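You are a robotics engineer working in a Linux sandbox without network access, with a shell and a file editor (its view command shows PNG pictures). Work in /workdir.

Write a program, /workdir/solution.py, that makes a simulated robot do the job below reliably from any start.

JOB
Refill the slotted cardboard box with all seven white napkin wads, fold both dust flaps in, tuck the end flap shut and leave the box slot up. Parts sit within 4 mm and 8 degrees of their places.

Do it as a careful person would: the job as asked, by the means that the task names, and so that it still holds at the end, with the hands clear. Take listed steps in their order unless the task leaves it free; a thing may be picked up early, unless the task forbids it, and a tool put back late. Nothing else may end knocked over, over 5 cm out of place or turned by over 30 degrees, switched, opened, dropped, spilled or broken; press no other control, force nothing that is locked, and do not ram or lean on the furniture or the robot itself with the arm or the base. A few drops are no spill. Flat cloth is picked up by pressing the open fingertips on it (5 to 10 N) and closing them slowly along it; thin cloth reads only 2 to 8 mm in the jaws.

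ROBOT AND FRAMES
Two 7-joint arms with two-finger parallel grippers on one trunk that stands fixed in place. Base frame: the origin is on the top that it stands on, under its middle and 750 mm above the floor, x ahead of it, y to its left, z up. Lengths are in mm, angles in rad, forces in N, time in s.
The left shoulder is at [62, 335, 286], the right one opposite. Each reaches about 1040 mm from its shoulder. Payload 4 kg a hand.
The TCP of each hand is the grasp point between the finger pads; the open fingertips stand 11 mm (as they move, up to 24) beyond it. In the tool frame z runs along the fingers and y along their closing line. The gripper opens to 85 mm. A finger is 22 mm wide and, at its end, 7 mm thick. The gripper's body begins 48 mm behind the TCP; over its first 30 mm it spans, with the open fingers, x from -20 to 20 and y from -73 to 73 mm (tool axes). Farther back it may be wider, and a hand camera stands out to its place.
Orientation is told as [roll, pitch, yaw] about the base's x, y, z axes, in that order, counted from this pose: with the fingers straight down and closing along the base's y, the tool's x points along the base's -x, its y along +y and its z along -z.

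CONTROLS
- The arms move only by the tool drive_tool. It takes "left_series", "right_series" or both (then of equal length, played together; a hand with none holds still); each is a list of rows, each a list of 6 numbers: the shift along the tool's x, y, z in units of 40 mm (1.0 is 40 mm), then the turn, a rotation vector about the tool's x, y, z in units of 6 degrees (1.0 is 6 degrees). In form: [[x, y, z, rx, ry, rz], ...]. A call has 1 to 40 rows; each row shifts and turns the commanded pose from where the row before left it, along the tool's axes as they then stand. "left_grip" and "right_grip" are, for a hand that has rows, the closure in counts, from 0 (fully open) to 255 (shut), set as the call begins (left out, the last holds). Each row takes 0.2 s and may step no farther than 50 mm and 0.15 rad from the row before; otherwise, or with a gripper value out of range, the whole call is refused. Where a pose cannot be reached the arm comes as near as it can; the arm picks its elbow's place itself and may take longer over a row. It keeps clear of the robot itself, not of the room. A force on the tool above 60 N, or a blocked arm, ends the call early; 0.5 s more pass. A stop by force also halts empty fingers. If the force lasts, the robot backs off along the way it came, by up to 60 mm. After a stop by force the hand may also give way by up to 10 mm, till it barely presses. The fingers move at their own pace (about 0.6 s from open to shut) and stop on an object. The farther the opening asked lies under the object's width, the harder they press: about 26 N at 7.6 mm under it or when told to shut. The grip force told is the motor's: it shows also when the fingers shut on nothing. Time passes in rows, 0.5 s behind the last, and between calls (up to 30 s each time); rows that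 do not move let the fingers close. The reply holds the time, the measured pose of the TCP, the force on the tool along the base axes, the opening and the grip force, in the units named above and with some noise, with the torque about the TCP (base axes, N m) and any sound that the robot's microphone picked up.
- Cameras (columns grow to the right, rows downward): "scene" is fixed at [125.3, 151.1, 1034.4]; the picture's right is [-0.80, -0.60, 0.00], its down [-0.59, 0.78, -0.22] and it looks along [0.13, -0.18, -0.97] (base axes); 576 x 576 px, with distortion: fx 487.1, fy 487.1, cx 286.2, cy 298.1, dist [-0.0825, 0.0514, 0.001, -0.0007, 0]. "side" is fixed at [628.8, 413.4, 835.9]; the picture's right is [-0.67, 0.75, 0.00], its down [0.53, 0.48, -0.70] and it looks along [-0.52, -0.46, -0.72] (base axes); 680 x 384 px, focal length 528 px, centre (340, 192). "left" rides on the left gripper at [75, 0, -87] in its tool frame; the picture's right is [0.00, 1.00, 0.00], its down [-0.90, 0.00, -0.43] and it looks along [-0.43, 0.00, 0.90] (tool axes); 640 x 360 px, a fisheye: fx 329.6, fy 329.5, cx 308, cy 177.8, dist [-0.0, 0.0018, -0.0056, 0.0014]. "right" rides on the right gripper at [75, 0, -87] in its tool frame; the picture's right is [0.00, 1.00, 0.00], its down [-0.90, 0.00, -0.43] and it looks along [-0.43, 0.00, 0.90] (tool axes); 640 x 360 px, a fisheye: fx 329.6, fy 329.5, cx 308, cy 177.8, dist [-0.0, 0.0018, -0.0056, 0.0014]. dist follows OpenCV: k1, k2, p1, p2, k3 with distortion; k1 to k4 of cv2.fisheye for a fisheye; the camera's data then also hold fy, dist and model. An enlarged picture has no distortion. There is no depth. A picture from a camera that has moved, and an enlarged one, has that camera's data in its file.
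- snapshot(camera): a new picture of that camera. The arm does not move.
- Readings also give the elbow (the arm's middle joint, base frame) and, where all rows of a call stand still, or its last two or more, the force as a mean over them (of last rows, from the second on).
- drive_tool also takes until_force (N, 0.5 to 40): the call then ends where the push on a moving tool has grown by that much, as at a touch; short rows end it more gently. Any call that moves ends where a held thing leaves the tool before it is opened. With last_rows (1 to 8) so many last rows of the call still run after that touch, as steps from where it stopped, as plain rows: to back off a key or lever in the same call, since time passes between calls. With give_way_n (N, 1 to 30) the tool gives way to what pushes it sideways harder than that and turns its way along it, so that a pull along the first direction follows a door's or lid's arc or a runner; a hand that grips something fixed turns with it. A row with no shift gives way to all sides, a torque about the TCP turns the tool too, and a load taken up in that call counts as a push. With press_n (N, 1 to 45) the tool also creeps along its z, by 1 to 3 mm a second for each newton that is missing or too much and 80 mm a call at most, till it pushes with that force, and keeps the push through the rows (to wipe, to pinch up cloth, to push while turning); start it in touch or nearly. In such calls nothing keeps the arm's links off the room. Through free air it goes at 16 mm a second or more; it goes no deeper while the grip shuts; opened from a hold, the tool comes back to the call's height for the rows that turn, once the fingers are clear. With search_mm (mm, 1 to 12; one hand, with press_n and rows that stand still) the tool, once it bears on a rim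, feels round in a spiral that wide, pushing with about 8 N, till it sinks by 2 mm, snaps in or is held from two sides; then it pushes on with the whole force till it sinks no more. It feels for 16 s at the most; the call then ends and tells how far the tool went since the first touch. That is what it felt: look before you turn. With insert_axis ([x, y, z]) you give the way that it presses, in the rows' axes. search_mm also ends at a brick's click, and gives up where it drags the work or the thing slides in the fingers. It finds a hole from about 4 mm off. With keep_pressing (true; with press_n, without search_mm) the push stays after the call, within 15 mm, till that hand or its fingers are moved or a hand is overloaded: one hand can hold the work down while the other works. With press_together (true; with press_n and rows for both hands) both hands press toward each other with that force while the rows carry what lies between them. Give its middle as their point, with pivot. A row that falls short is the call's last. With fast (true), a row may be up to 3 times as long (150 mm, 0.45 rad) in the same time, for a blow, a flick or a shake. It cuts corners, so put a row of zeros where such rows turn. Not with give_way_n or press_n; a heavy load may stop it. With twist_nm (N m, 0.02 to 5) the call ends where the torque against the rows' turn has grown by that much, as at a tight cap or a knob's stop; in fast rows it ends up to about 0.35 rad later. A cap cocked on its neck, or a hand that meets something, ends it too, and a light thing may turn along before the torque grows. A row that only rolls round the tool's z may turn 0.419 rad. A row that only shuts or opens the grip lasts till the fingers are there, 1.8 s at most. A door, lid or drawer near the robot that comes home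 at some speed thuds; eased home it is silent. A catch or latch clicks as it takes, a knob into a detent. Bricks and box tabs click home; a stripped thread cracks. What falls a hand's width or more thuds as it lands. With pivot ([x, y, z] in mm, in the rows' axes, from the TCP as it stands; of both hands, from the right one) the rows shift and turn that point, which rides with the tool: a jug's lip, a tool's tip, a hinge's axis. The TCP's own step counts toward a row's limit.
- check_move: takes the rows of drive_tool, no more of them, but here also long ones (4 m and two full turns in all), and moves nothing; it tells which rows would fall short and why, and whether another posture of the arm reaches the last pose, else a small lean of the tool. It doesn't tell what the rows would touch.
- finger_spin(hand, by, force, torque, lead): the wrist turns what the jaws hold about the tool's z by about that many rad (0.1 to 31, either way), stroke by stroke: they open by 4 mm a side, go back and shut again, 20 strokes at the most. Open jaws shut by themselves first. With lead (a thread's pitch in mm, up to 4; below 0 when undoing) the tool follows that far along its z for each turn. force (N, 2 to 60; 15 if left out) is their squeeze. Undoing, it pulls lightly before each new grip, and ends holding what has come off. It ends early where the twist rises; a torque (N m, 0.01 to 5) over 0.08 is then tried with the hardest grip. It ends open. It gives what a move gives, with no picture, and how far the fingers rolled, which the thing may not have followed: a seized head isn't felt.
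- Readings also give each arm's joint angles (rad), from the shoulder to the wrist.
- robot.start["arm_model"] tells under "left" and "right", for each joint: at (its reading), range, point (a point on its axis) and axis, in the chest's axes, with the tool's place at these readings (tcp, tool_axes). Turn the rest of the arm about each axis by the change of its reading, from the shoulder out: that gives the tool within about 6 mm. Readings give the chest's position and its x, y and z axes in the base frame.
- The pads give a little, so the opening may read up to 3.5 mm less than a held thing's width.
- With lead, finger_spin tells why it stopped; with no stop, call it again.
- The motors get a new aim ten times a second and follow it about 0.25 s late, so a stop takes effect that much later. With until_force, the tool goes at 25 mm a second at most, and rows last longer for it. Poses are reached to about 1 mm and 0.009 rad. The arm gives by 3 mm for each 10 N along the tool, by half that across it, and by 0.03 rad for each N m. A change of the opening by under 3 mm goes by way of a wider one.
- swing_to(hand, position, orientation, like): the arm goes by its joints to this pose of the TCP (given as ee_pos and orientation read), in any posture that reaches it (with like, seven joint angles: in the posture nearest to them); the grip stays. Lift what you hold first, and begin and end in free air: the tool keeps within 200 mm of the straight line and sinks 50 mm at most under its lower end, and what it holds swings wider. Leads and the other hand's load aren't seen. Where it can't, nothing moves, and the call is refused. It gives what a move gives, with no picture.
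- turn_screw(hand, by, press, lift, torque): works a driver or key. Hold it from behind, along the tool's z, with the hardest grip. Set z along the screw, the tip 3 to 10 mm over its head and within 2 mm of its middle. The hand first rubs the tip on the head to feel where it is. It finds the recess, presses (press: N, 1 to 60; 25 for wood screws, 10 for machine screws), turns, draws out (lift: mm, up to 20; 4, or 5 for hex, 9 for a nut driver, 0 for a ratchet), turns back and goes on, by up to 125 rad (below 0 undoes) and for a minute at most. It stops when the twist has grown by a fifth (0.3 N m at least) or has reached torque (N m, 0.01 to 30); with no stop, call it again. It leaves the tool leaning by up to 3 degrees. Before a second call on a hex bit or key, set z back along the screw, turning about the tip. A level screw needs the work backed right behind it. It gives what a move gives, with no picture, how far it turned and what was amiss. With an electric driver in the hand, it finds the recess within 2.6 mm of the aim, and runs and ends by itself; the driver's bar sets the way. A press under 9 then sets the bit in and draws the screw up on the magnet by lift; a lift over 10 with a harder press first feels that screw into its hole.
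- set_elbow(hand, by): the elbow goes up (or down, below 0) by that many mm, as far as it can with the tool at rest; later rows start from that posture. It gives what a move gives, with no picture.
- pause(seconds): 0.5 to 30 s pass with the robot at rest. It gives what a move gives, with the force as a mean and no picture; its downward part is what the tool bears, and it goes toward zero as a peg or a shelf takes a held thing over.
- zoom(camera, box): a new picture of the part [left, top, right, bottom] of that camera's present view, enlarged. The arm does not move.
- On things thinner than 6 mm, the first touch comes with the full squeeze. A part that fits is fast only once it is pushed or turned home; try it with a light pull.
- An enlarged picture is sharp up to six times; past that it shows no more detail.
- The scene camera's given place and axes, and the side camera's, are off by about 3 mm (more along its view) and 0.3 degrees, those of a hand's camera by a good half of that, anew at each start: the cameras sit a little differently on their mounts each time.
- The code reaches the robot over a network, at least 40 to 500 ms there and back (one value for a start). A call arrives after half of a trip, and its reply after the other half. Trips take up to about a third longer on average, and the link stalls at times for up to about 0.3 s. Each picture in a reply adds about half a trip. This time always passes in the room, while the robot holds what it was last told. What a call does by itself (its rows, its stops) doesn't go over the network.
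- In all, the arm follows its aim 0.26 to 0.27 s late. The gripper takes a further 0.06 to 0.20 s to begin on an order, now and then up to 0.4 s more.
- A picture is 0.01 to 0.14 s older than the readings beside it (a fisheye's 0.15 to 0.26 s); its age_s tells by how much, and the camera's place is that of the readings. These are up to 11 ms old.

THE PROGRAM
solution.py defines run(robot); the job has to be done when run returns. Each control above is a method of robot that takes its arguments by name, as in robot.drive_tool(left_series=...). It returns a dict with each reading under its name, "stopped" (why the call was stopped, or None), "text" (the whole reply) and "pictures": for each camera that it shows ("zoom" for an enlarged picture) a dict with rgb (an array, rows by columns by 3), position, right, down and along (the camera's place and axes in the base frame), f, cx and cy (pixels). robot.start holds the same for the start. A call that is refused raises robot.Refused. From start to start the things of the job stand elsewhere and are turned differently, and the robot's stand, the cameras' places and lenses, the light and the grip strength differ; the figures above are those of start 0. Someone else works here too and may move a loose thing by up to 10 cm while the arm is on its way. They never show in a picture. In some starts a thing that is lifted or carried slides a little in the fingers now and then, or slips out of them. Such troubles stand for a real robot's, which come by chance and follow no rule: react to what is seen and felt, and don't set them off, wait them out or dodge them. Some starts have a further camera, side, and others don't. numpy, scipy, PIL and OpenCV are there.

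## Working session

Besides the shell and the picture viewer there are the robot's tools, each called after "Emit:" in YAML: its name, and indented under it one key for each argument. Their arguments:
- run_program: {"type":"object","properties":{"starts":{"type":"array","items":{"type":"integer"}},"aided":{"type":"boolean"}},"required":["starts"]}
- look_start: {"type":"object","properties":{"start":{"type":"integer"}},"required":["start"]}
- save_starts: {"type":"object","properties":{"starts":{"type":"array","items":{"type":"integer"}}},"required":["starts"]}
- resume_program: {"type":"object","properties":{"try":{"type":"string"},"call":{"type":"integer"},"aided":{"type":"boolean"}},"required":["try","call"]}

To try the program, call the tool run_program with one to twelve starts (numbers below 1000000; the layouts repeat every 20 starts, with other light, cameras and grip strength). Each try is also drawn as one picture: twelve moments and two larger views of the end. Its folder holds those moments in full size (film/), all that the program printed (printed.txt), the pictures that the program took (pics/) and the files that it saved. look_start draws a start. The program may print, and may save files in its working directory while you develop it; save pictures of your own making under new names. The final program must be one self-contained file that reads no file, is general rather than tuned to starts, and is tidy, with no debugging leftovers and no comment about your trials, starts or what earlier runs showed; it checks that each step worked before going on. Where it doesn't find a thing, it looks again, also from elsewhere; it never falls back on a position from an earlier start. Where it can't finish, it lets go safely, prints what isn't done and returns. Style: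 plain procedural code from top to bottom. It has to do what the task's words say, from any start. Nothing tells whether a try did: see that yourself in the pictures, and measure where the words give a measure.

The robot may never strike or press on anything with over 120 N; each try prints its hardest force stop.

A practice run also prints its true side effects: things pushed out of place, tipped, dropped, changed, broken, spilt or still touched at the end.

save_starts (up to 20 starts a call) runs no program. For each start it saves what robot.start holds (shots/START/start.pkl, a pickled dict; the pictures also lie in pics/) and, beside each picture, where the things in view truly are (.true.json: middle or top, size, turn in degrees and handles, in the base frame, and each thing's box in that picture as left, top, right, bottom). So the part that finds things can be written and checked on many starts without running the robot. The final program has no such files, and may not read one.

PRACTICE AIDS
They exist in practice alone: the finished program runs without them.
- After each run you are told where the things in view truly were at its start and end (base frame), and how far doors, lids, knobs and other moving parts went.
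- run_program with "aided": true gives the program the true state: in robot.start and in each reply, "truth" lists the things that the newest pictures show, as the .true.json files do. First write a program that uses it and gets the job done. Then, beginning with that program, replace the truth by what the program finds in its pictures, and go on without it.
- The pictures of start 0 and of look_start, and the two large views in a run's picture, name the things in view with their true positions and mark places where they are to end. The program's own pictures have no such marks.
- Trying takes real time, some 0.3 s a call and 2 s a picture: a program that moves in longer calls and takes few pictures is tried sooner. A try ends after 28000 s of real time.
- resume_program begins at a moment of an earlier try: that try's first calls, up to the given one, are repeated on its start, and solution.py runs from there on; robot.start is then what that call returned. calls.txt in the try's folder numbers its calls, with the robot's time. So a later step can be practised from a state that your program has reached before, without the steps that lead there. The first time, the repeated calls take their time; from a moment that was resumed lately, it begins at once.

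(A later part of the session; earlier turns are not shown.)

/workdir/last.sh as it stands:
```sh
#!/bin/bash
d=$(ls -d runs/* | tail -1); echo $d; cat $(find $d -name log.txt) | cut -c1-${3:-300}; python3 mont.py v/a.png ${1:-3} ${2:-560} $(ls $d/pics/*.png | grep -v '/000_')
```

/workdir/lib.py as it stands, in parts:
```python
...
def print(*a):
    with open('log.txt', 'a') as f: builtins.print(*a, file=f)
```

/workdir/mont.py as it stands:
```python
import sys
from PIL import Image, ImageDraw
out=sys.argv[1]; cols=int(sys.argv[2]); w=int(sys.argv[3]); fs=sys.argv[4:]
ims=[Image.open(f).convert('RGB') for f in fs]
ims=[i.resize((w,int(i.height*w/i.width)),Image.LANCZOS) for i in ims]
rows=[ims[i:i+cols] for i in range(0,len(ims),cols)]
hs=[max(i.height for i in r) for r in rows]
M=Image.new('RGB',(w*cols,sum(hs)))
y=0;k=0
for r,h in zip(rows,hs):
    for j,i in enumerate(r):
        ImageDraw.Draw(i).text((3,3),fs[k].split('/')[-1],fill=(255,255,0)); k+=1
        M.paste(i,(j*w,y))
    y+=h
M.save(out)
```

```bash
cd /workdir; ./last.sh 4 480 230
```

```text
runs/011_start1
l t=3.3 [184.1 145.8 148.1] err [ 1.6  0.8 -1.9] 0.002 F [-0.1, 0.2, 0.2] gap 70.4 0.0 q [0.6, 0.1, -0.4, 2.4, 0.1, 0.7, 2.1]  
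l t=5.5 [181.8 145.   89.2] err [-0.7  0.  -0.8] 0.001 F [-0.4, 0.6, 0.4] gap 70.4 0.1 q [0.7, 0.3, -0.3, 2.5, 0.3, 0.4, 1.9]  
l t=7.9 [182.  145.   89.5]  F [-0.5, 0.4, 0.7] gap 47.9 27.1 q [0.7, 0.3, -0.3, 2.5, 0.3, 0.4, 1.9]  
l t=13.5 [331.1 289.9  84.8] err [ 1.1 -0.1 -0.2] 0.002 F [0.3, -0.6, -0.9] gap 47.9 26.9 q [-1.1, 1.6, -1.5, 1.9, 0.7, 1.4, 3.1]  
like [ 0.1  0.7 -0.8  1.7 -2.4 -1.6  0.2]
r t=24.2 [ 419.8 -228.7  173.5] err [0.3 0.3 0.5] 0.005 F [-0.2, -0.3, 1.0] gap 85.1 0.0 q [0.1, 0.8, -0.8, 1.6, -2.4, -1.6, 0.2]  
r t=25.8 [ 419.9 -228.8  173. ]  F [-0.1, 0.2, -1.1] gap 24.2 0.1 q [0.1, 0.8, -0.8, 1.6, -2.4, -1.6, 0.2]  
   TRUTH ([284.0, 227.0, 104.0], 53.0, 50) {'box e': 62.1, 'front': 110.4, 'rear ': 110.4, 'tuck ': 45.0}
r t=28.7 [ 414.1 -249.5  103.3] err [-0.9 -1.   0.3] 0.004 F [-0.6, -0.3, 0.0] gap 24.2 0.0 q [0.1, 0.9, -0.7, 1.7, -2.3, -1.4, 0.1]  
r t=30.7 [ 414.2 -249.4  103.6]  F [-0.2, 0.0, 0.8] gap 8.5 27.3 q [0.1, 0.9, -0.7, 1.7, -2.3, -1.4, 0.1]  
r t=33.5 [ 415.1 -249.2  232.4] err [ 0.1 -0.7 -0.6] 0.005 F [0.4, 0.5, 0.4] gap 8.5 26.4 q [0.1, 0.6, -0.8, 1.6, -2.4, -1.7, 0.3]  
   TRUTH ([284.0, 227.0, 104.0], 53.0, 50) {'box e': 62.3, 'front': 110.2, 'rear ': 110.2, 'tuck ': 44.9}
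r t=39.9 [245.8 109.1 337.3] err [ 1.   2.7 -1.7] 0.003 F [0.1, 0.8, -0.5] gap 8.5 26.3 q [-0.2, 1.2, -1.8, 1.8, -2.6, -0.8, 1.3]  
   TRUTH ([284.0, 227.0, 104.0], 53.0, 50) {'box e': 62.4, 'front': 110.1, 'rear ': 110.1, 'tuck ': 44.9}
r t=43.9 [274.3 147.5 253.1] err [-0.5  1.1  0.7] 0.002 F [0.3, 0.2, -0.8] gap 8.5 26.1 q [-0.1, 1.3, -1.7, 1.8, -2.4, -0.7, 1.4]  
   TRUTH ([284.0, 227.0, 104.0], 53.0, 50) {'box e': 62.5, 'front': 110.0, 'rear ': 110.0, 'tuck ': 44.9}
      [([13.0, -2.0, 73.0], -126.0, 60)]
r t=46.0 [274.3 147.4 253.2]  F [-0.6, -0.9, -0.2] gap 20.2 0.0 q [-0.1, 1.3, -1.7, 1.8, -2.4, -0.7, 1.4]  
   TRUTH ([284.0, 227.0, 104.0], 53.0, 50) {'box e': 62.5, 'front': 110.0, 'rear ': 110.0, 'tuck ': 44.9}
      [([-102.0, 6.0, 6.0], -127.0, 50)]
r t=49.7 [ 289.  -120.6  378.3] err [-1.  -0.6 -1.7] 0.003 F [1.1, 0.0, -0.1] gap 20.2 0.1 q [-0.7, 1.4, -2.1, 1.8, -2.7, -1.3, 1.4]  
   TRUTH ([284.0, 227.0, 104.0], 53.0, 50) {'box e': 62.6, 'front': 109.9, 'rear ': 109.9, 'tuck ': 44.9}
like [ 0.1  0.7 -0.8  1.8 -2.5 -1.6  0.1]
r t=54.8 [ 378.8 -220.   173.6] err [ 0.3 -0.   0.6] 0.006 F [-0.2, 0.0, -0.1] gap 20.2 0.1 q [0.2, 0.7, -0.8, 1.7, -2.4, -1.6, 0.1]  
r t=56.4 [ 378.7 -220.1  173.5]  F [0.9, -0.9, -0.1] gap 24.5 0.2 q [0.2, 0.7, -0.8, 1.7, -2.4, -1.6, 0.1]  
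   TRUTH ([284.0, 227.0, 104.0], 53.0, 50) {'box e': 62.7, 'front': 109.8, 'rear ': 109.8, 'tuck ': 44.9}
r t=59.3 [ 374.1 -238.7  102.9] err [ 0.1  0.8 -0.1] 0.007 F [-0.1, -0.3, 0.5] gap 24.5 0.0 q [0.2, 0.8, -0.7, 1.8, -2.4, -1.4, 0.0]  
r t=61.5 [ 374.3 -238.6  103.1]  F [0.3, 0.6, 0.4] gap 8.3 27.1 q [0.2, 0.8, -0.7, 1.8, -2.4, -1.4, 0.0]  
r t=64.2 [ 374.9 -238.2  235.1] err [0.9 1.3 2.1] 0.006 F [-0.4, -0.2, 0.0] gap 8.3 26.7 q [0.1, 0.6, -0.8, 1.7, -2.5, -1.7, 0.2]  
   TRUTH ([284.0, 227.0, 104.0], 53.0, 50) {'box e': 62.8, 'front': 109.7, 'rear ': 109.7, 'tuck ': 44.9}
r t=70.6 [242.8 108.6 335.4] err [-2.   2.2 -3.6] 0.003 F [-0.5, -0.2, -0.2] gap 8.3 26.6 q [-0.2, 1.2, -1.8, 1.8, -2.6, -0.8, 1.3]  
   TRUTH ([284.0, 227.0, 104.0], 53.0, 50) {'box e': 62.9, 'front': 109.5, 'rear ': 109.5, 'tuck ': 44.9}
r t=74.5 [273.7 147.1 254. ] err [-1.1  0.7  1.6] 0.002 F [-0.2, 1.1, 0.0] gap 8.3 26.9 q [-0.1, 1.3, -1.7, 1.8, -2.5, -0.7, 1.4]  
   TRUTH ([284.0, 227.0, 104.0], 53.0, 50) {'box e': 63.0, 'front': 109.5, 'rear ': 109.5, 'tuck ': 44.9}
      [([-102.0, 6.0, 6.0], -127.0, 50), ([13.0, -1.0, 74.0], -127.0, 60)]
r t=76.7 [273.8 147.1 254.1]  F [-0.1, 0.7, -0.1] gap 20.6 0.1 q [-0.1, 1.3, -1.7, 1.8, -2.5, -0.7, 1.4]  
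   TRUTH ([284.0, 227.0, 104.0], 53.0, 50) {'box e': 63.0, 'front': 109.4, 'rear ': 109.4, 'tuck ': 44.9}
      [([-102.0, 6.0, 6.0], -127.0, 50), ([-102.0, -7.0, 14.0], -127.0, 50)]
r t=80.5 [ 292.2 -121.6  379.9] err [ 2.2 -1.6 -0.1] 0.002 F [0.4, 1.0, -0.8] gap 20.6 0.1 q [-0.7, 1.3, -2.1, 1.8, -2.7, -1.3, 1.4]  
like [ 0.2  0.7 -0.9  1.8 -2.5 -1.5  0. ]
r t=85.5 [ 337.3 -210.4  173.1] err [-0.2 -0.4  0.1] 0.006 F [0.2, -0.1, 0.1] gap 20.6 0.0 q [0.2, 0.7, -0.8, 1.8, -2.5, -1.5, 0.0]  
r t=87.1 [ 337.3 -210.3  172.9]  F [0.2, 0.0, -0.4] gap 24.6 0.1 q [0.2, 0.7, -0.8, 1.8, -2.5, -1.5, 0.0]  
r t=89.7 [ 333.4 -230.5  103.2] err [ 0.4 -1.   0.2] 0.005 F [0.2, 0.9, -0.1] gap 24.6 0.1 q [0.2, 0.8, -0.8, 1.9, -2.4, -1.4, -0.1]  
r t=91.5 [ 333.5 -230.4  103.3]  F [0.1, -0.5, 0.3] gap 8.4 27.4 q [0.2, 0.8, -0.8, 1.9, -2.4, -1.4, -0.1]  
r t=94.2 [ 333.1 -229.7  232.4] err [ 0.1 -0.2 -0.6] 0.005 F [0.1, 0.6, 0.2] gap 8.4 26.5 q [0.1, 0.6, -0.9, 1.8, -2.6, -1.6, 0.1]  
r t=100.2 [244.6 109.7 339.3] err [-0.2  3.3  0.3] 0.002 F [-0.2, 0.3, 0.2] gap 8.4 26.9 q [-0.2, 1.2, -1.8, 1.8, -2.6, -0.8, 1.3]  
r t=103.8 [275.6 146.9 252.1] err [ 0.8  0.5 -0.3] 0.002 F [-0.5, 0.0, -0.5] gap 8.4 26.5 q [-0.1, 1.3, -1.7, 1.8, -2.5, -0.7, 1.4]  
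   TRUTH ([284.0, 227.0, 104.0], 53.0, 50) {'box e': 63.4, 'front': 109.0, 'rear ': 109.0, 'tuck ': 44.9}
      [([-102.0, 6.0, 6.0], -127.0, 50), ([-102.0, -7.0, 14.0], -127.0, 50), ([12.0, 0.0, 73.0], -127.0, 60)]
r t=106.0 [275.6 146.8 252.1]  F [-0.1, 0.0, -1.0] gap 20.4 0.1 q [-0.1, 1.3, -1.7, 1.8, -2.5, -0.7, 1.4]  
   TRUTH ([284.0, 227.0, 104.0], 53.0, 50) {'box e': 63.5, 'front': 108.9, 'rear ': 108.9, 'tuck ': 44.9}
      [([-102.0, 6.0, 6.0], -127.0, 50), ([-102.0, -7.0, 14.0], -127.0, 50), ([-103.0, -7.0, 22.0], -127.0, 50)]
r t=109.8 [ 292.1 -119.4  382. ] err [2.1 0.6 2. ] 0.003 F [0.1, -0.6, 0.5] gap 20.4 0.1 q [-0.7, 1.3, -2.1, 1.8, -2.8, -1.3, 1.4]  
like [ 0.2  0.6 -0.9  1.9 -2.6 -1.5 -0.1]
r t=115.2 [ 296.2 -201.3  173.1] err [-0.3 -0.3  0.1] 0.002 F [1.4, -0.2, 0.5] gap 20.4 0.0 q [0.2, 0.7, -0.9, 1.9, -2.6, -1.5, -0.1]  
r t=116.7 [ 296.3 -201.2  173. ]  F [-0.3, 0.2, 0.0] gap 24.2 0.1 q [0.2, 0.7, -0.9, 1.9, -2.6, -1.5, -0.1]  
r t=119.3 [ 291.5 -220.7  103.9] err [-0.5 -0.2  0.9] 0.002 F [0.3, 0.0, 0.8] gap 24.2 0.0 q [0.3, 0.8, -0.8, 2.0, -2.4, -1.3, -0.2]  
r t=121.7 [ 291.7 -220.5  103.9]  F [0.9, -0.7, -0.1] gap 8.5 26.0 q [0.3, 0.8, -0.8, 2.0, -2.4, -1.3, -0.2]  
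r t=124.5 [ 292.6 -220.3  233.5] err [0.6 0.2 0.5] 0.002 F [-0.4, -0.1, -0.1] gap 8.5 26.7 q [0.2, 0.5, -0.9, 1.9, -2.6, -1.6, 0.0]  
r t=130.4 [245.6 107.2 339.2] err [0.8 0.8 0.2] 0.007 F [0.1, 0.2, -0.1] gap 8.5 26.6 q [-0.2, 1.2, -1.8, 1.8, -2.6, -0.8, 1.3]  
r t=134.0 [274.7 145.2 251.6] err [-0.1 -1.2 -0.8] 0.005 F [-0.1, 0.2, -1.0] gap 8.5 27.3 q [-0.1, 1.3, -1.6, 1.8, -2.5, -0.7, 1.4]  
   TRUTH ([284.0, 227.0, 104.0], 53.0, 50) {'box e': 63.9, 'front': 108.5, 'rear ': 108.5, 'tuck ': 44.9}
      [([-102.0, 6.0, 6.0], -127.0, 50), ([-102.0, -7.0, 14.0], -127.0, 50), ([-103.0, -7.0, 22.0], -127.0, 50), ([13.0, 0.0, 72.0], -126.0, 60)]
r t=136.2 [274.8 145.1 251.8]  F [-0.1, 1.1, 0.6] gap 20.3 0.0 q [-0.1, 1.3, -1.6, 1.8, -2.5, -0.7, 1.4]  
   TRUTH ([284.0, 227.0, 104.0], 53.0, 50) {'box e': 63.9, 'front': 108.4, 'rear ': 108.4, 'tuck ': 44.9}
      [([-102.0, 6.0, 6.0], -127.0, 50), ([-102.0, -7.0, 14.0], -127.0, 50), ([-103.0, -7.0, 22.0], -127.0, 50), ([-102.0, 8.0, 30.0], -127.0, 50)]
r t=139.9 [ 287.7 -119.3  378.6] err [-2.3  0.7 -1.4] 0.006 F [1.1, 0.6, -0.4] gap 20.3 0.1 q [-0.7, 1.3, -2.1, 1.8, -2.8, -1.3, 1.4]  
   TRUTH ([284.0, 226.0, 104.0], 53.0, 50) {'box e': 64.0, 'front': 108.4, 'rear ': 108.4, 'tuck ': 44.9}
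like [ 0.2  0.8 -1.2  2.  -2.5 -1.6 -0.4]
r t=146.4 [ 255.6 -191.2  172.7] err [ 0.1 -0.2 -0.3] 0.004 F [-0.2, -0.3, -0.8] gap 20.3 0.0 q [0.2, 0.8, -1.1, 2.0, -2.5, -1.6, -0.3]  
r t=147.9 [ 255.6 -191.2  172.6]  F [0.1, -0.3, -0.2] gap 24.4 0.0 q [0.2, 0.8, -1.1, 2.0, -2.5, -1.6, -0.3]  
r t=150.5 [ 249.8 -212.5  103.5] err [-1.2 -2.   0.5] 0.001 F [0.1, 0.3, 0.3] gap 24.4 0.0 q [0.2, 0.9, -1.1, 2.1, -2.4, -1.4, -0.4]  
r t=152.5 [ 250.  -212.4  103.6]  F [-0.1, -0.2, -0.1] gap 8.4 26.8 q [0.2, 0.9, -1.1, 2.1, -2.4, -1.4, -0.4]  
r t=155.3 [ 251.3 -210.5  231.7] err [ 0.3 -0.  -1.3] 0.004 F [0.0, -0.4, -0.3] gap 8.4 26.7 q [0.1, 0.7, -1.3, 1.9, -2.6, -1.7, -0.2]  
r t=161.2 [244.5 105.  338.3] err [-0.3 -1.4 -0.7] 0.003 F [1.6, 0.1, -0.4] gap 8.4 26.2 q [-0.1, 1.4, -2.1, 1.8, -2.2, -1.0, 1.0]  
r t=164.8 [276.2 147.  252.2] err [ 1.4  0.6 -0.2] 0.003 F [0.1, 0.4, 0.2] gap 8.4 26.8 q [-0.1, 1.6, -1.9, 1.8, -2.1, -0.9, 1.1]  
   TRUTH ([284.0, 227.0, 104.0], 53.0, 50) {'box e': 64.3, 'front': 108.0, 'rear ': 108.0, 'tuck ': 44.9}
      [([-102.0, 6.0, 6.0], -127.0, 50), ([-102.0, -7.0, 14.0], -127.0, 50), ([-103.0, -7.0, 22.0], -127.0, 50), ([-102.0, 8.0, 30.0], -127.0, 50), ([13.0, 0.0, 74.0], -127.0, 60)]
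r t=167.0 [276.2 146.9 252.4]  F [-0.1, -0.3, 0.1] gap 20.5 0.0 q [-0.1, 1.6, -1.9, 1.8, -2.1, -0.9, 1.1]  
   TRUTH ([284.0, 227.0, 104.0], 53.0, 50) {'box e': 64.3, 'front': 108.0, 'rear ': 108.0, 'tuck ': 44.9}
      [([-103.0, 6.0, 5.0], -127.0, 50), ([-102.0, -7.0, 14.0], -127.0, 50), ([-103.0, -7.0, 22.0], -127.0, 50), ([-102.0, 8.0, 30.0], -127.0, 50), ([-103.0, 1.0, 39.0], -127.0, 50)]
r t=170.8 [ 292.1 -118.5  384.5] err [2.1 1.5 4.5] 0.004 F [-0.4, -0.7, -0.5] gap 20.5 0.1 q [-0.5, 1.5, -2.4, 1.8, -2.5, -1.5, 1.1]  
like [ 0.2  0.8 -1.2  2.  -2.6 -1.6 -0.5]
r t=176.3 [ 214.6 -180.5  173. ] err [0.1 0.5 0. ] 0.004 F [0.1, -0.2, 0.1] gap 20.5 0.0 q [0.3, 0.8, -1.2, 2.0, -2.6, -1.6, -0.5]  
r t=177.8 [ 214.6 -180.5  172.9]  F [-0.9, -0.4, -0.5] gap 24.3 0.2 q [0.3, 0.8, -1.2, 2.0, -2.6, -1.6, -0.5]  
r t=180.4 [ 209.9 -201.   103.2] err [-0.1 -0.5  0.2] 0.003 F [0.0, -0.1, -0.4] gap 24.3 0.2 q [0.3, 0.9, -1.1, 2.1, -2.4, -1.4, -0.6]  
r t=182.4 [ 209.9 -200.9  103.3]  F [-0.2, 0.5, -0.9] gap 8.5 26.9 q [0.3, 0.9, -1.1, 2.1, -2.4, -1.4, -0.6]  
r t=185.2 [ 209.7 -201.8  234.4] err [-0.3 -1.3  1.4] 0.003 F [0.5, 0.4, -0.9] gap 8.5 27.0 q [0.1, 0.6, -1.3, 2.0, -2.7, -1.7, -0.4]  
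r t=191.2 [245.2 104.7 339. ] err [ 0.4 -1.7  0. ] 0.002 F [-0.4, 0.1, -1.6] gap 8.5 26.5 q [-0.1, 1.5, -2.2, 1.8, -2.1, -1.1, 0.9]  
r t=194.8 [274.5 145.4 252.9] err [-0.3 -1.   0.5] 0.004 F [1.4, -0.2, 0.9] gap 8.5 27.1 q [-0.0, 1.6, -2.0, 1.8, -2.0, -1.0, 1.0]  
   TRUTH ([284.0, 227.0, 104.0], 53.0, 50) {'box e': 64.7, 'front': 107.6, 'rear ': 107.6, 'tuck ': 44.9}
      [([-103.0, 6.0, 5.0], -127.0, 50), ([-102.0, -7.0, 14.0], -127.0, 50), ([-103.0, -7.0, 22.0], -127.0, 50), ([-102.0, 8.0, 30.0], -127.0, 50), ([-103.0, 1.0, 39.0], -127.0, 50), ([12.0, 0.0, 71.0], -127.0, 60)]
r t=197.1 [275.4 144.9 253.1]  F [0.1, 0.2, 1.0] gap 20.6 0.1 q [-0.0, 1.6, -2.0, 1.8, -2.0, -1.0, 1.0]  
   TRUTH ([284.0, 227.0, 104.0], 53.0, 50) {'box e': 64.7, 'front': 107.5, 'rear ': 107.5, 'tuck ': 44.9}
      [([-103.0, 6.0, 5.0], -127.0, 50), ([-102.0, -7.0, 14.0], -127.0, 50), ([-103.0, -7.0, 22.0], -127.0, 50), ([-102.0, 8.0, 30.0], -127.0, 50), ([-103.0, 1.0, 39.0], -127.0, 50), ([-103.0, 4.0, 47.0], -127.0, 50)]
r t=200.9 [ 292.9 -123.3  379.3] err [ 2.9 -3.3 -0.7] 0.002 F [-0.1, 0.0, 0.3] gap 20.6 0.1 q [-0.5, 1.6, -2.5, 1.8, -2.5, -1.5, 1.0]  
like [ 0.3  0.8 -1.3  2.1 -2.6 -1.5 -0.6]
r t=206.5 [ 174.  -171.9  173.1] err [0.5 0.1 0.1] 0.004 F [0.5, 0.3, 0.0] gap 20.6 0.0 q [0.4, 0.8, -1.2, 2.0, -2.6, -1.5, -0.6]  
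r t=208.0 [ 174.  -171.8  173.1]  F [0.3, -0.4, 0.8] gap 24.6 0.1 q [0.4, 0.8, -1.2, 2.0, -2.6, -1.5, -0.6]  
r t=210.6 [ 168.1 -192.9  102.9] err [-0.9 -1.4 -0.1] 0.003 F [-0.6, -0.2, 0.2] gap 24.6 0.1 q [0.4, 0.9, -1.1, 2.2, -2.5, -1.3, -0.6]  
r t=212.4 [ 168.2 -192.9  103. ]  F [-0.2, 0.4, 0.3] gap 8.5 26.5 q [0.4, 0.9, -1.1, 2.2, -2.5, -1.3, -0.6]  
r t=215.2 [ 167.7 -191.7  234.2] err [-1.3 -0.2  1.2] 0.003 F [1.0, 0.3, -0.7] gap 8.5 27.3 q [0.2, 0.6, -1.3, 2.0, -2.7, -1.6, -0.5]  
r t=221.2 [244.5 103.4 338.3] err [-0.3 -3.  -0.7] 0.006 F [0.0, 0.6, 0.2] gap 8.5 26.8 q [-0.0, 1.5, -2.2, 1.9, -2.0, -1.2, 0.8]  
r t=224.8 [274.1 146.2 254. ] err [-0.7 -0.2  1.6] 0.005 F [-0.1, 0.5, -0.6] gap 8.5 27.0 q [0.0, 1.7, -2.1, 1.8, -1.9, -1.1, 1.0]  
   TRUTH ([284.0, 227.0, 104.0], 53.0, 50) {'box e': 65.1, 'front': 107.2, 'rear ': 107.2, 'tuck ': 44.9}
      [([-103.0, 6.0, 5.0], -127.0, 50), ([-102.0, -7.0, 14.0], -127.0, 50), ([-103.0, -7.0, 22.0], -127.0, 50), ([-102.0, 8.0, 30.0], -127.0, 50), ([-103.0, 1.0, 39.0], -127.0, 50), ([-103.0, 4.0, 47.0], -127.0, 50), ([14.0, -1.0
r t=226.9 [274.2 146.1 254.1]  F [-0.1, 0.1, -0.8] gap 20.4 0.0 q [0.0, 1.7, -2.1, 1.8, -1.9, -1.1, 1.0]  
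   TRUTH ([284.0, 227.0, 104.0], 53.0, 50) {'box e': 65.1, 'front': 107.1, 'rear ': 107.1, 'tuck ': 44.9}
      [([-103.0, 6.0, 5.0], -127.0, 50), ([-102.0, -7.0, 14.0], -127.0, 50), ([-103.0, -7.0, 22.0], -127.0, 50), ([-103.0, 8.0, 30.0], -127.0, 50), ([-103.0, 1.0, 39.0], -127.0, 50), ([-103.0, 4.0, 47.0], -127.0, 50), ([-103.0, 6.
r t=230.7 [ 289.3 -123.3  380.9] err [-0.7 -3.3  0.9] 0.003 F [0.1, -0.6, 0.8] gap 20.4 0.0 q [-0.4, 1.6, -2.6, 1.8, -2.4, -1.6, 1.0]  
   TRUTH ([284.0, 227.0, 104.0], 53.0, 50) {'box e': 65.1, 'front': 107.1, 'rear ': 107.1, 'tuck ': 44.9}
```

View /workdir/v/a.png

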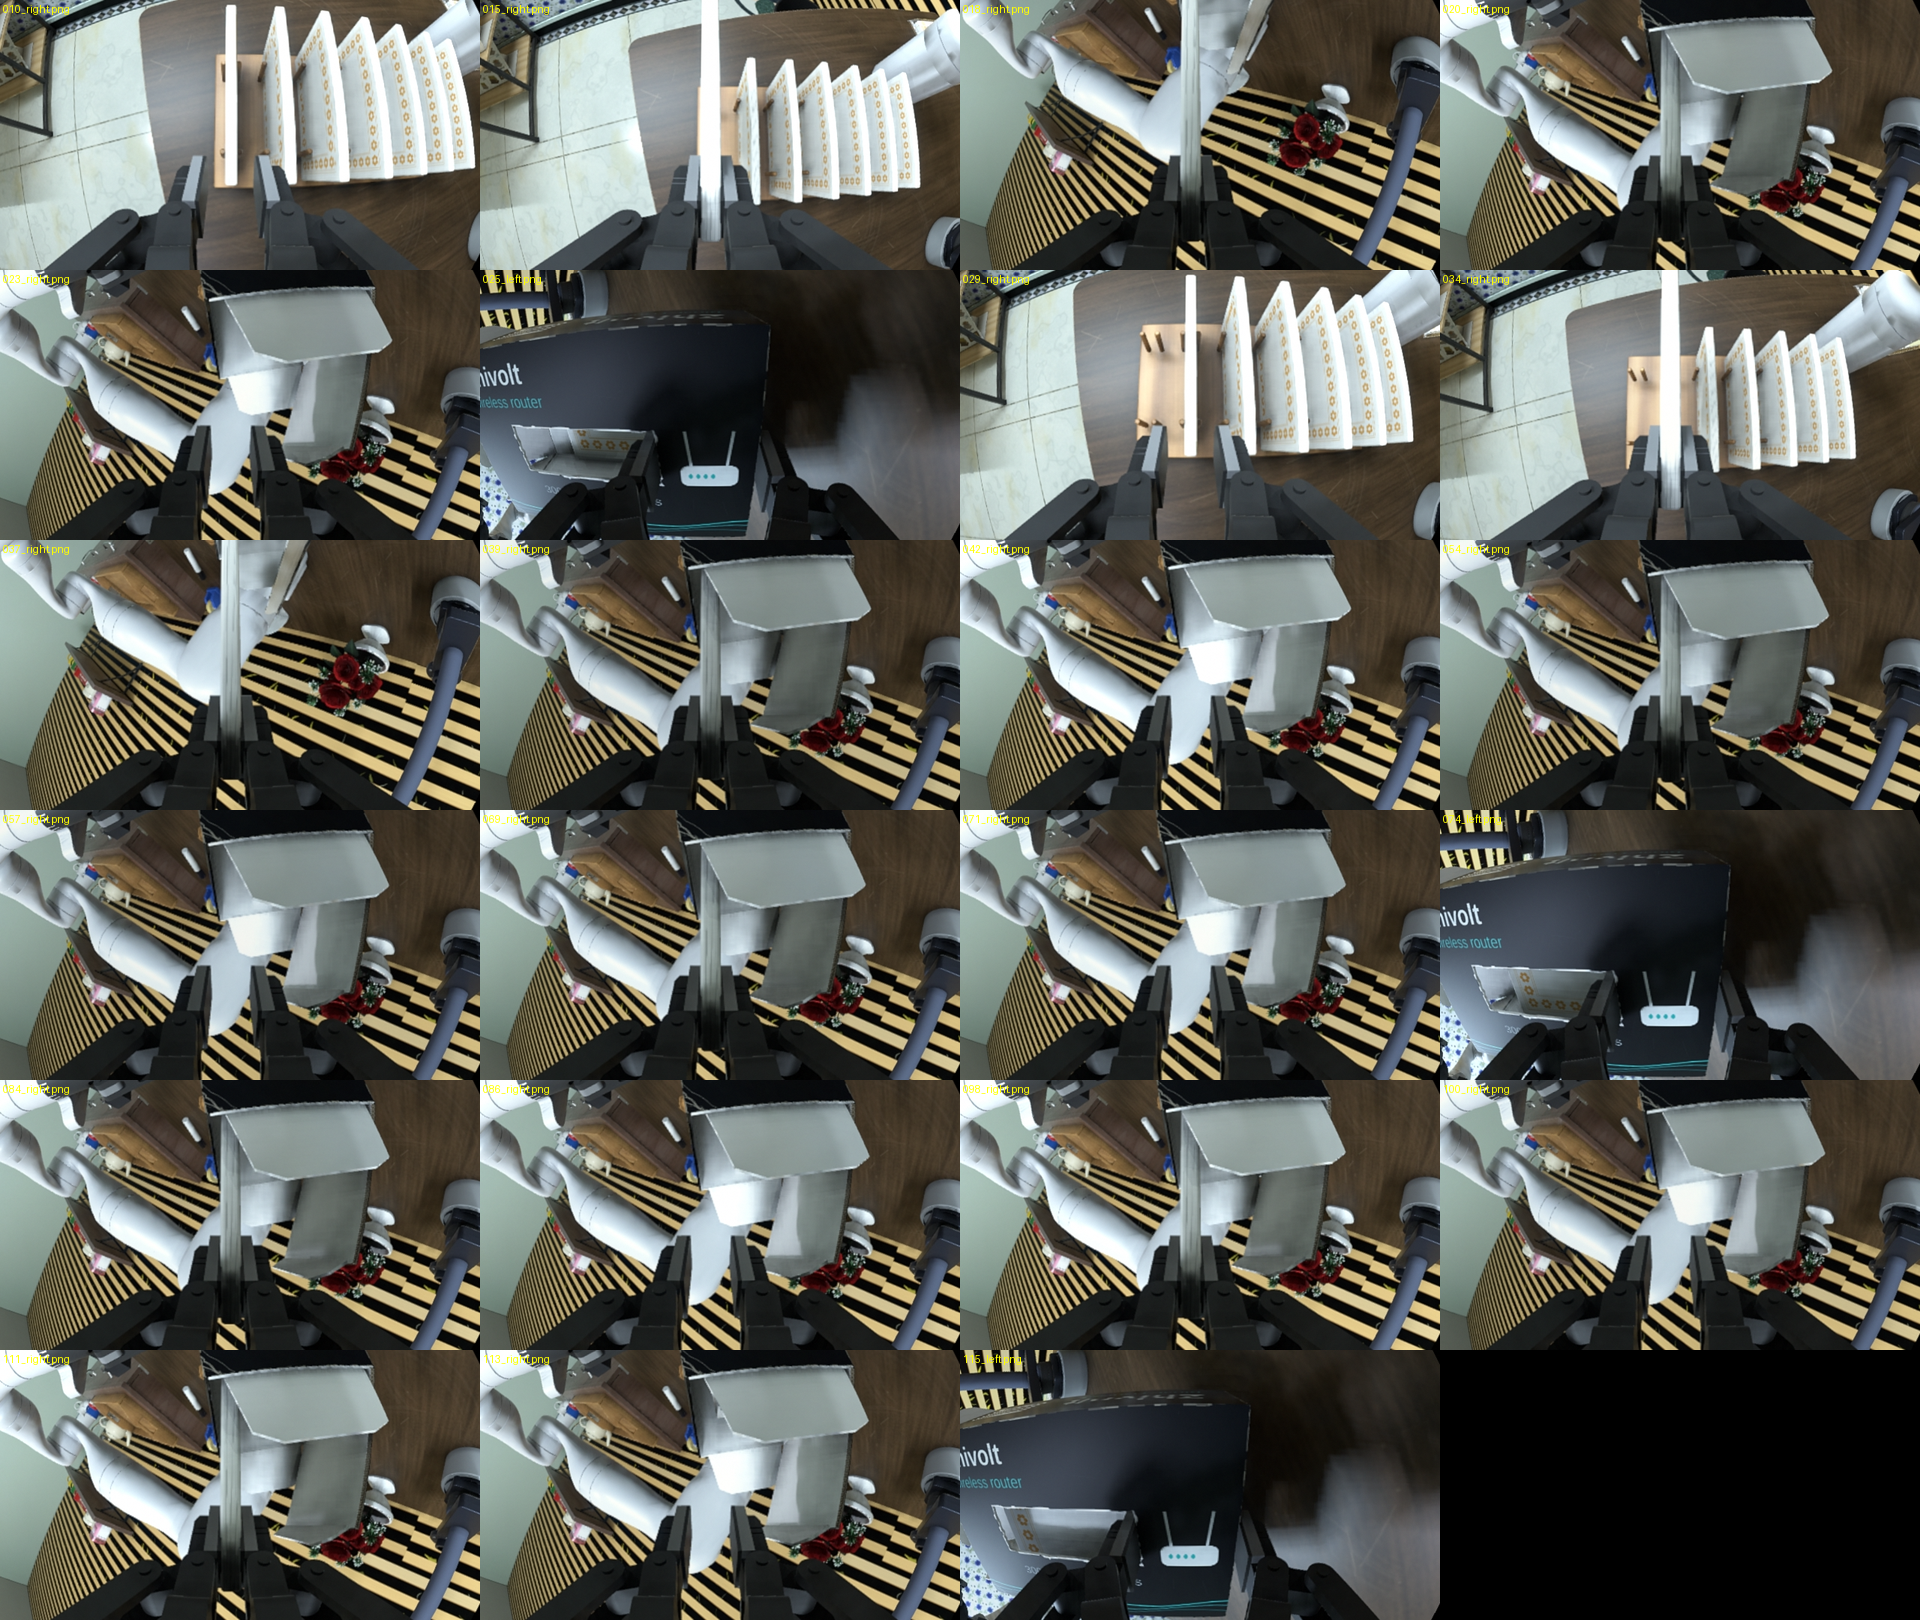

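```bash
cd /workdir; ls runs/011_start1/pics | head -8; python3 - <<'EOF'
import pickle,numpy as np
for s in range(20):
    d=pickle.load(open(f'shots/{s}/start.pkl','rb'))
    print(s,d['left_ee_pos'],np.round(d['left_orientation'],1),np.round(d['left_joint angles'],1),'|',d['right_ee_pos'],np.round(d['right_joint angles'],1), d['chest position'])
print(d.keys())
EOF
python3 mont.py v/a.png 5 384 $(for s in $(seq 0 19); do echo shots/$s/pics/000_scene.png; done)
```

```text
000_left.json
000_left.png
000_right.json
000_right.png
000_scene.json
000_scene.png
000_side.json
000_side.png
0 [584.4, 55.6, 270.9] [ 0. -0.  0.] [ 0.3  0.7 -0.3  0.9  0.2  1.5  2.5] | [465.2, -281.1, 288.2] [-0.7  0.6 -1.3  1.6  0.6  1.4  2.5] [0.1, 0.1, 285.5]
1 [459.7, -7.6, 381.2] [0. 0. 0.] [ 0.6  0.5 -0.2  0.9  0.1  1.7  2.4] | [467.3, -505.8, 336.2] [ 0.1  0.4  0.8  1.4 -0.3  1.5 -2.5] [0.1, 0.1, 285.5]
2 [459.9, -2.0, 381.1] [-0.  0.  0.] [ 0.6  0.5 -0.2  0.9  0.1  1.7  2.4] | [540.4, -487.8, 274.9] [ 0.2  0.6  0.9  1.3 -0.4  1.4 -2.5] [-0.0, -0.2, 285.8]
3 [369.3, 71.6, 358.6] [-0.  0.  0.] [ 0.5  0.2 -0.3  1.4  0.1  1.5  2.4] | [390.5, -243.2, 370.4] [ 2.2 -0.5  1.4  1.6  0.5  1.6  2.3] [0.2, -0.0, 285.7]
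4 [457.5, 45.9, 365.3] [0. 0. 0.] [ 0.6  0.4 -0.1  1.1  0.   1.6  2.5] | [446.9, -457.2, 297.9] [ 0.3  0.3  0.9  1.6 -0.2  1.3 -2.6] [-0.0, -0.0, 285.8]
5 [459.1, -24.2, 380.6] [0. 0. 0.] [ 0.6  0.6 -0.2  0.9  0.1  1.7  2.4] | [411.9, -507.9, 362.7] [ 0.   0.2  0.6  1.5 -0.1  1.5 -2.5] [-0.0, -0.1, 286.0]
6 [454.4, -70.6, 380.8] [0. 0. 0.] [ 0.8  0.7  0.1  0.7 -0.1  1.8  2.4] | [425.9, -438.6, 288.4] [ 0.7  0.5  1.4  1.7 -0.5  1.4 -2.3] [0.1, 0.0, 285.6]
7 [454.1, 72.4, 364.6] [-0.  0.  0.] [ 0.4  0.4 -0.3  1.2  0.1  1.6  2.5] | [397.5, -371.1, 353.1] [ 1.9 -0.6  1.3  1.7  0.6  1.7  2.5] [0.0, -0.1, 285.8]
8 [456.5, 54.9, 376.7] [0. 0. 0.] [ 0.4  0.4 -0.3  1.1  0.1  1.6  2.4] | [415.1, -351.0, 335.3] [ 2.  -0.7  1.3  1.7  0.7  1.6  2.4] [0.1, -0.0, 285.9]
9 [453.3, -77.5, 374.5] [0. 0. 0.] [ 0.7  0.7 -0.2  0.7  0.1  1.8  2.3] | [405.5, -614.4, 320.0] [-0.5  0.3  0.3  1.4 -0.1  1.4 -2.4] [-0.2, 0.3, 285.7]
10 [543.0, 24.4, 306.0] [0. 0. 0.] [ 0.4  0.7 -0.3  0.9  0.2  1.6  2.5] | [380.3, -482.2, 359.3] [ 0.   0.1  0.5  1.6 -0.   1.5 -2.6] [-0.1, 0.1, 285.8]
11 [538.4, 73.6, 318.9] [-0.  0.  0.] [ 0.3  0.6 -0.5  1.   0.3  1.6  2.5] | [504.6, -438.2, 339.7] [ 0.4  0.5  1.1  1.3 -0.4  1.6 -2.5] [0.1, 0.0, 285.9]
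12 [543.3, 16.9, 303.6] [0. 0. 0.] [ 0.5  0.7 -0.3  0.9  0.2  1.6  2.5] | [439.5, -447.1, 296.7] [ 0.5  0.3  1.   1.7 -0.3  1.3 -2.5] [-0.0, 0.0, 285.9]
13 [453.1, 76.9, 376.5] [0. 0. 0.] [ 0.4  0.4 -0.3  1.2  0.1  1.6  2.5] | [438.6, -396.1, 294.9] [ 0.6  0.3  1.   1.7 -0.2  1.3 -2.7] [-0.1, -0.0, 285.8]
14 [459.8, -10.4, 381.0] [0. 0. 0.] [ 0.6  0.5 -0.2  0.9  0.1  1.7  2.4] | [430.9, -616.7, 279.3] [-0.5  0.4  0.3  1.4 -0.1  1.3 -2.4] [0.0, -0.1, 285.7]
15 [458.8, -29.5, 373.1] [0. 0. 0.] [ 0.8  0.6  0.1  0.9 -0.1  1.7  2.5] | [394.8, -373.7, 341.4] [ 1.9 -0.6  1.3  1.7  0.6  1.6  2.5] [0.2, 0.1, 285.9]
16 [459.3, -18.6, 364.7] [0. 0. 0.] [ 0.8  0.5  0.1  0.9 -0.   1.7  2.4] | [479.6, -413.9, 301.5] [ 0.5  0.4  1.1  1.6 -0.4  1.4 -2.5] [0.3, -0.1, 285.8]
17 [542.9, 22.7, 279.4] [0. 0. 0.] [ 0.5  0.7 -0.1  1.   0.   1.5  2.5] | [416.5, -349.6, 336.3] [ 2.  -0.7  1.3  1.7  0.7  1.6  2.4] [-0.0, -0.1, 285.8]
18 [543.3, 8.1, 309.4] [0. 0. 0.] [ 0.5  0.7 -0.3  0.9  0.2  1.6  2.5] | [433.8, -453.0, 372.1] [ 0.5  0.3  1.1  1.5 -0.3  1.6 -2.5] [0.0, -0.1, 285.9]
19 [543.4, -6.8, 316.9] [0. 0. 0.] [ 0.6  0.7 -0.1  0.8  0.1  1.6  2.5] | [442.0, -568.9, 351.6] [-0.1  0.4  0.7  1.3 -0.2  1.5 -2.4] [-0.1, -0.0, 285.7]
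dict_keys(['stopped', 'text', 'time_s', 'left_ee_pos', 'left_orientation', 'left_ft_force', 'left_torque', 'left_finger_gap', 'left_grasp_force', 'left_joint angles', 'left_elbow', 'right_ee_pos', 'right_orientation', 'right_ft_force', 'right_torque', 'right_finger_gap', 'right_grasp_force', 'right_joint angles', 'right_elbow', 'chest position', 'chest axes', 'pictures', 'arm_model'])
```

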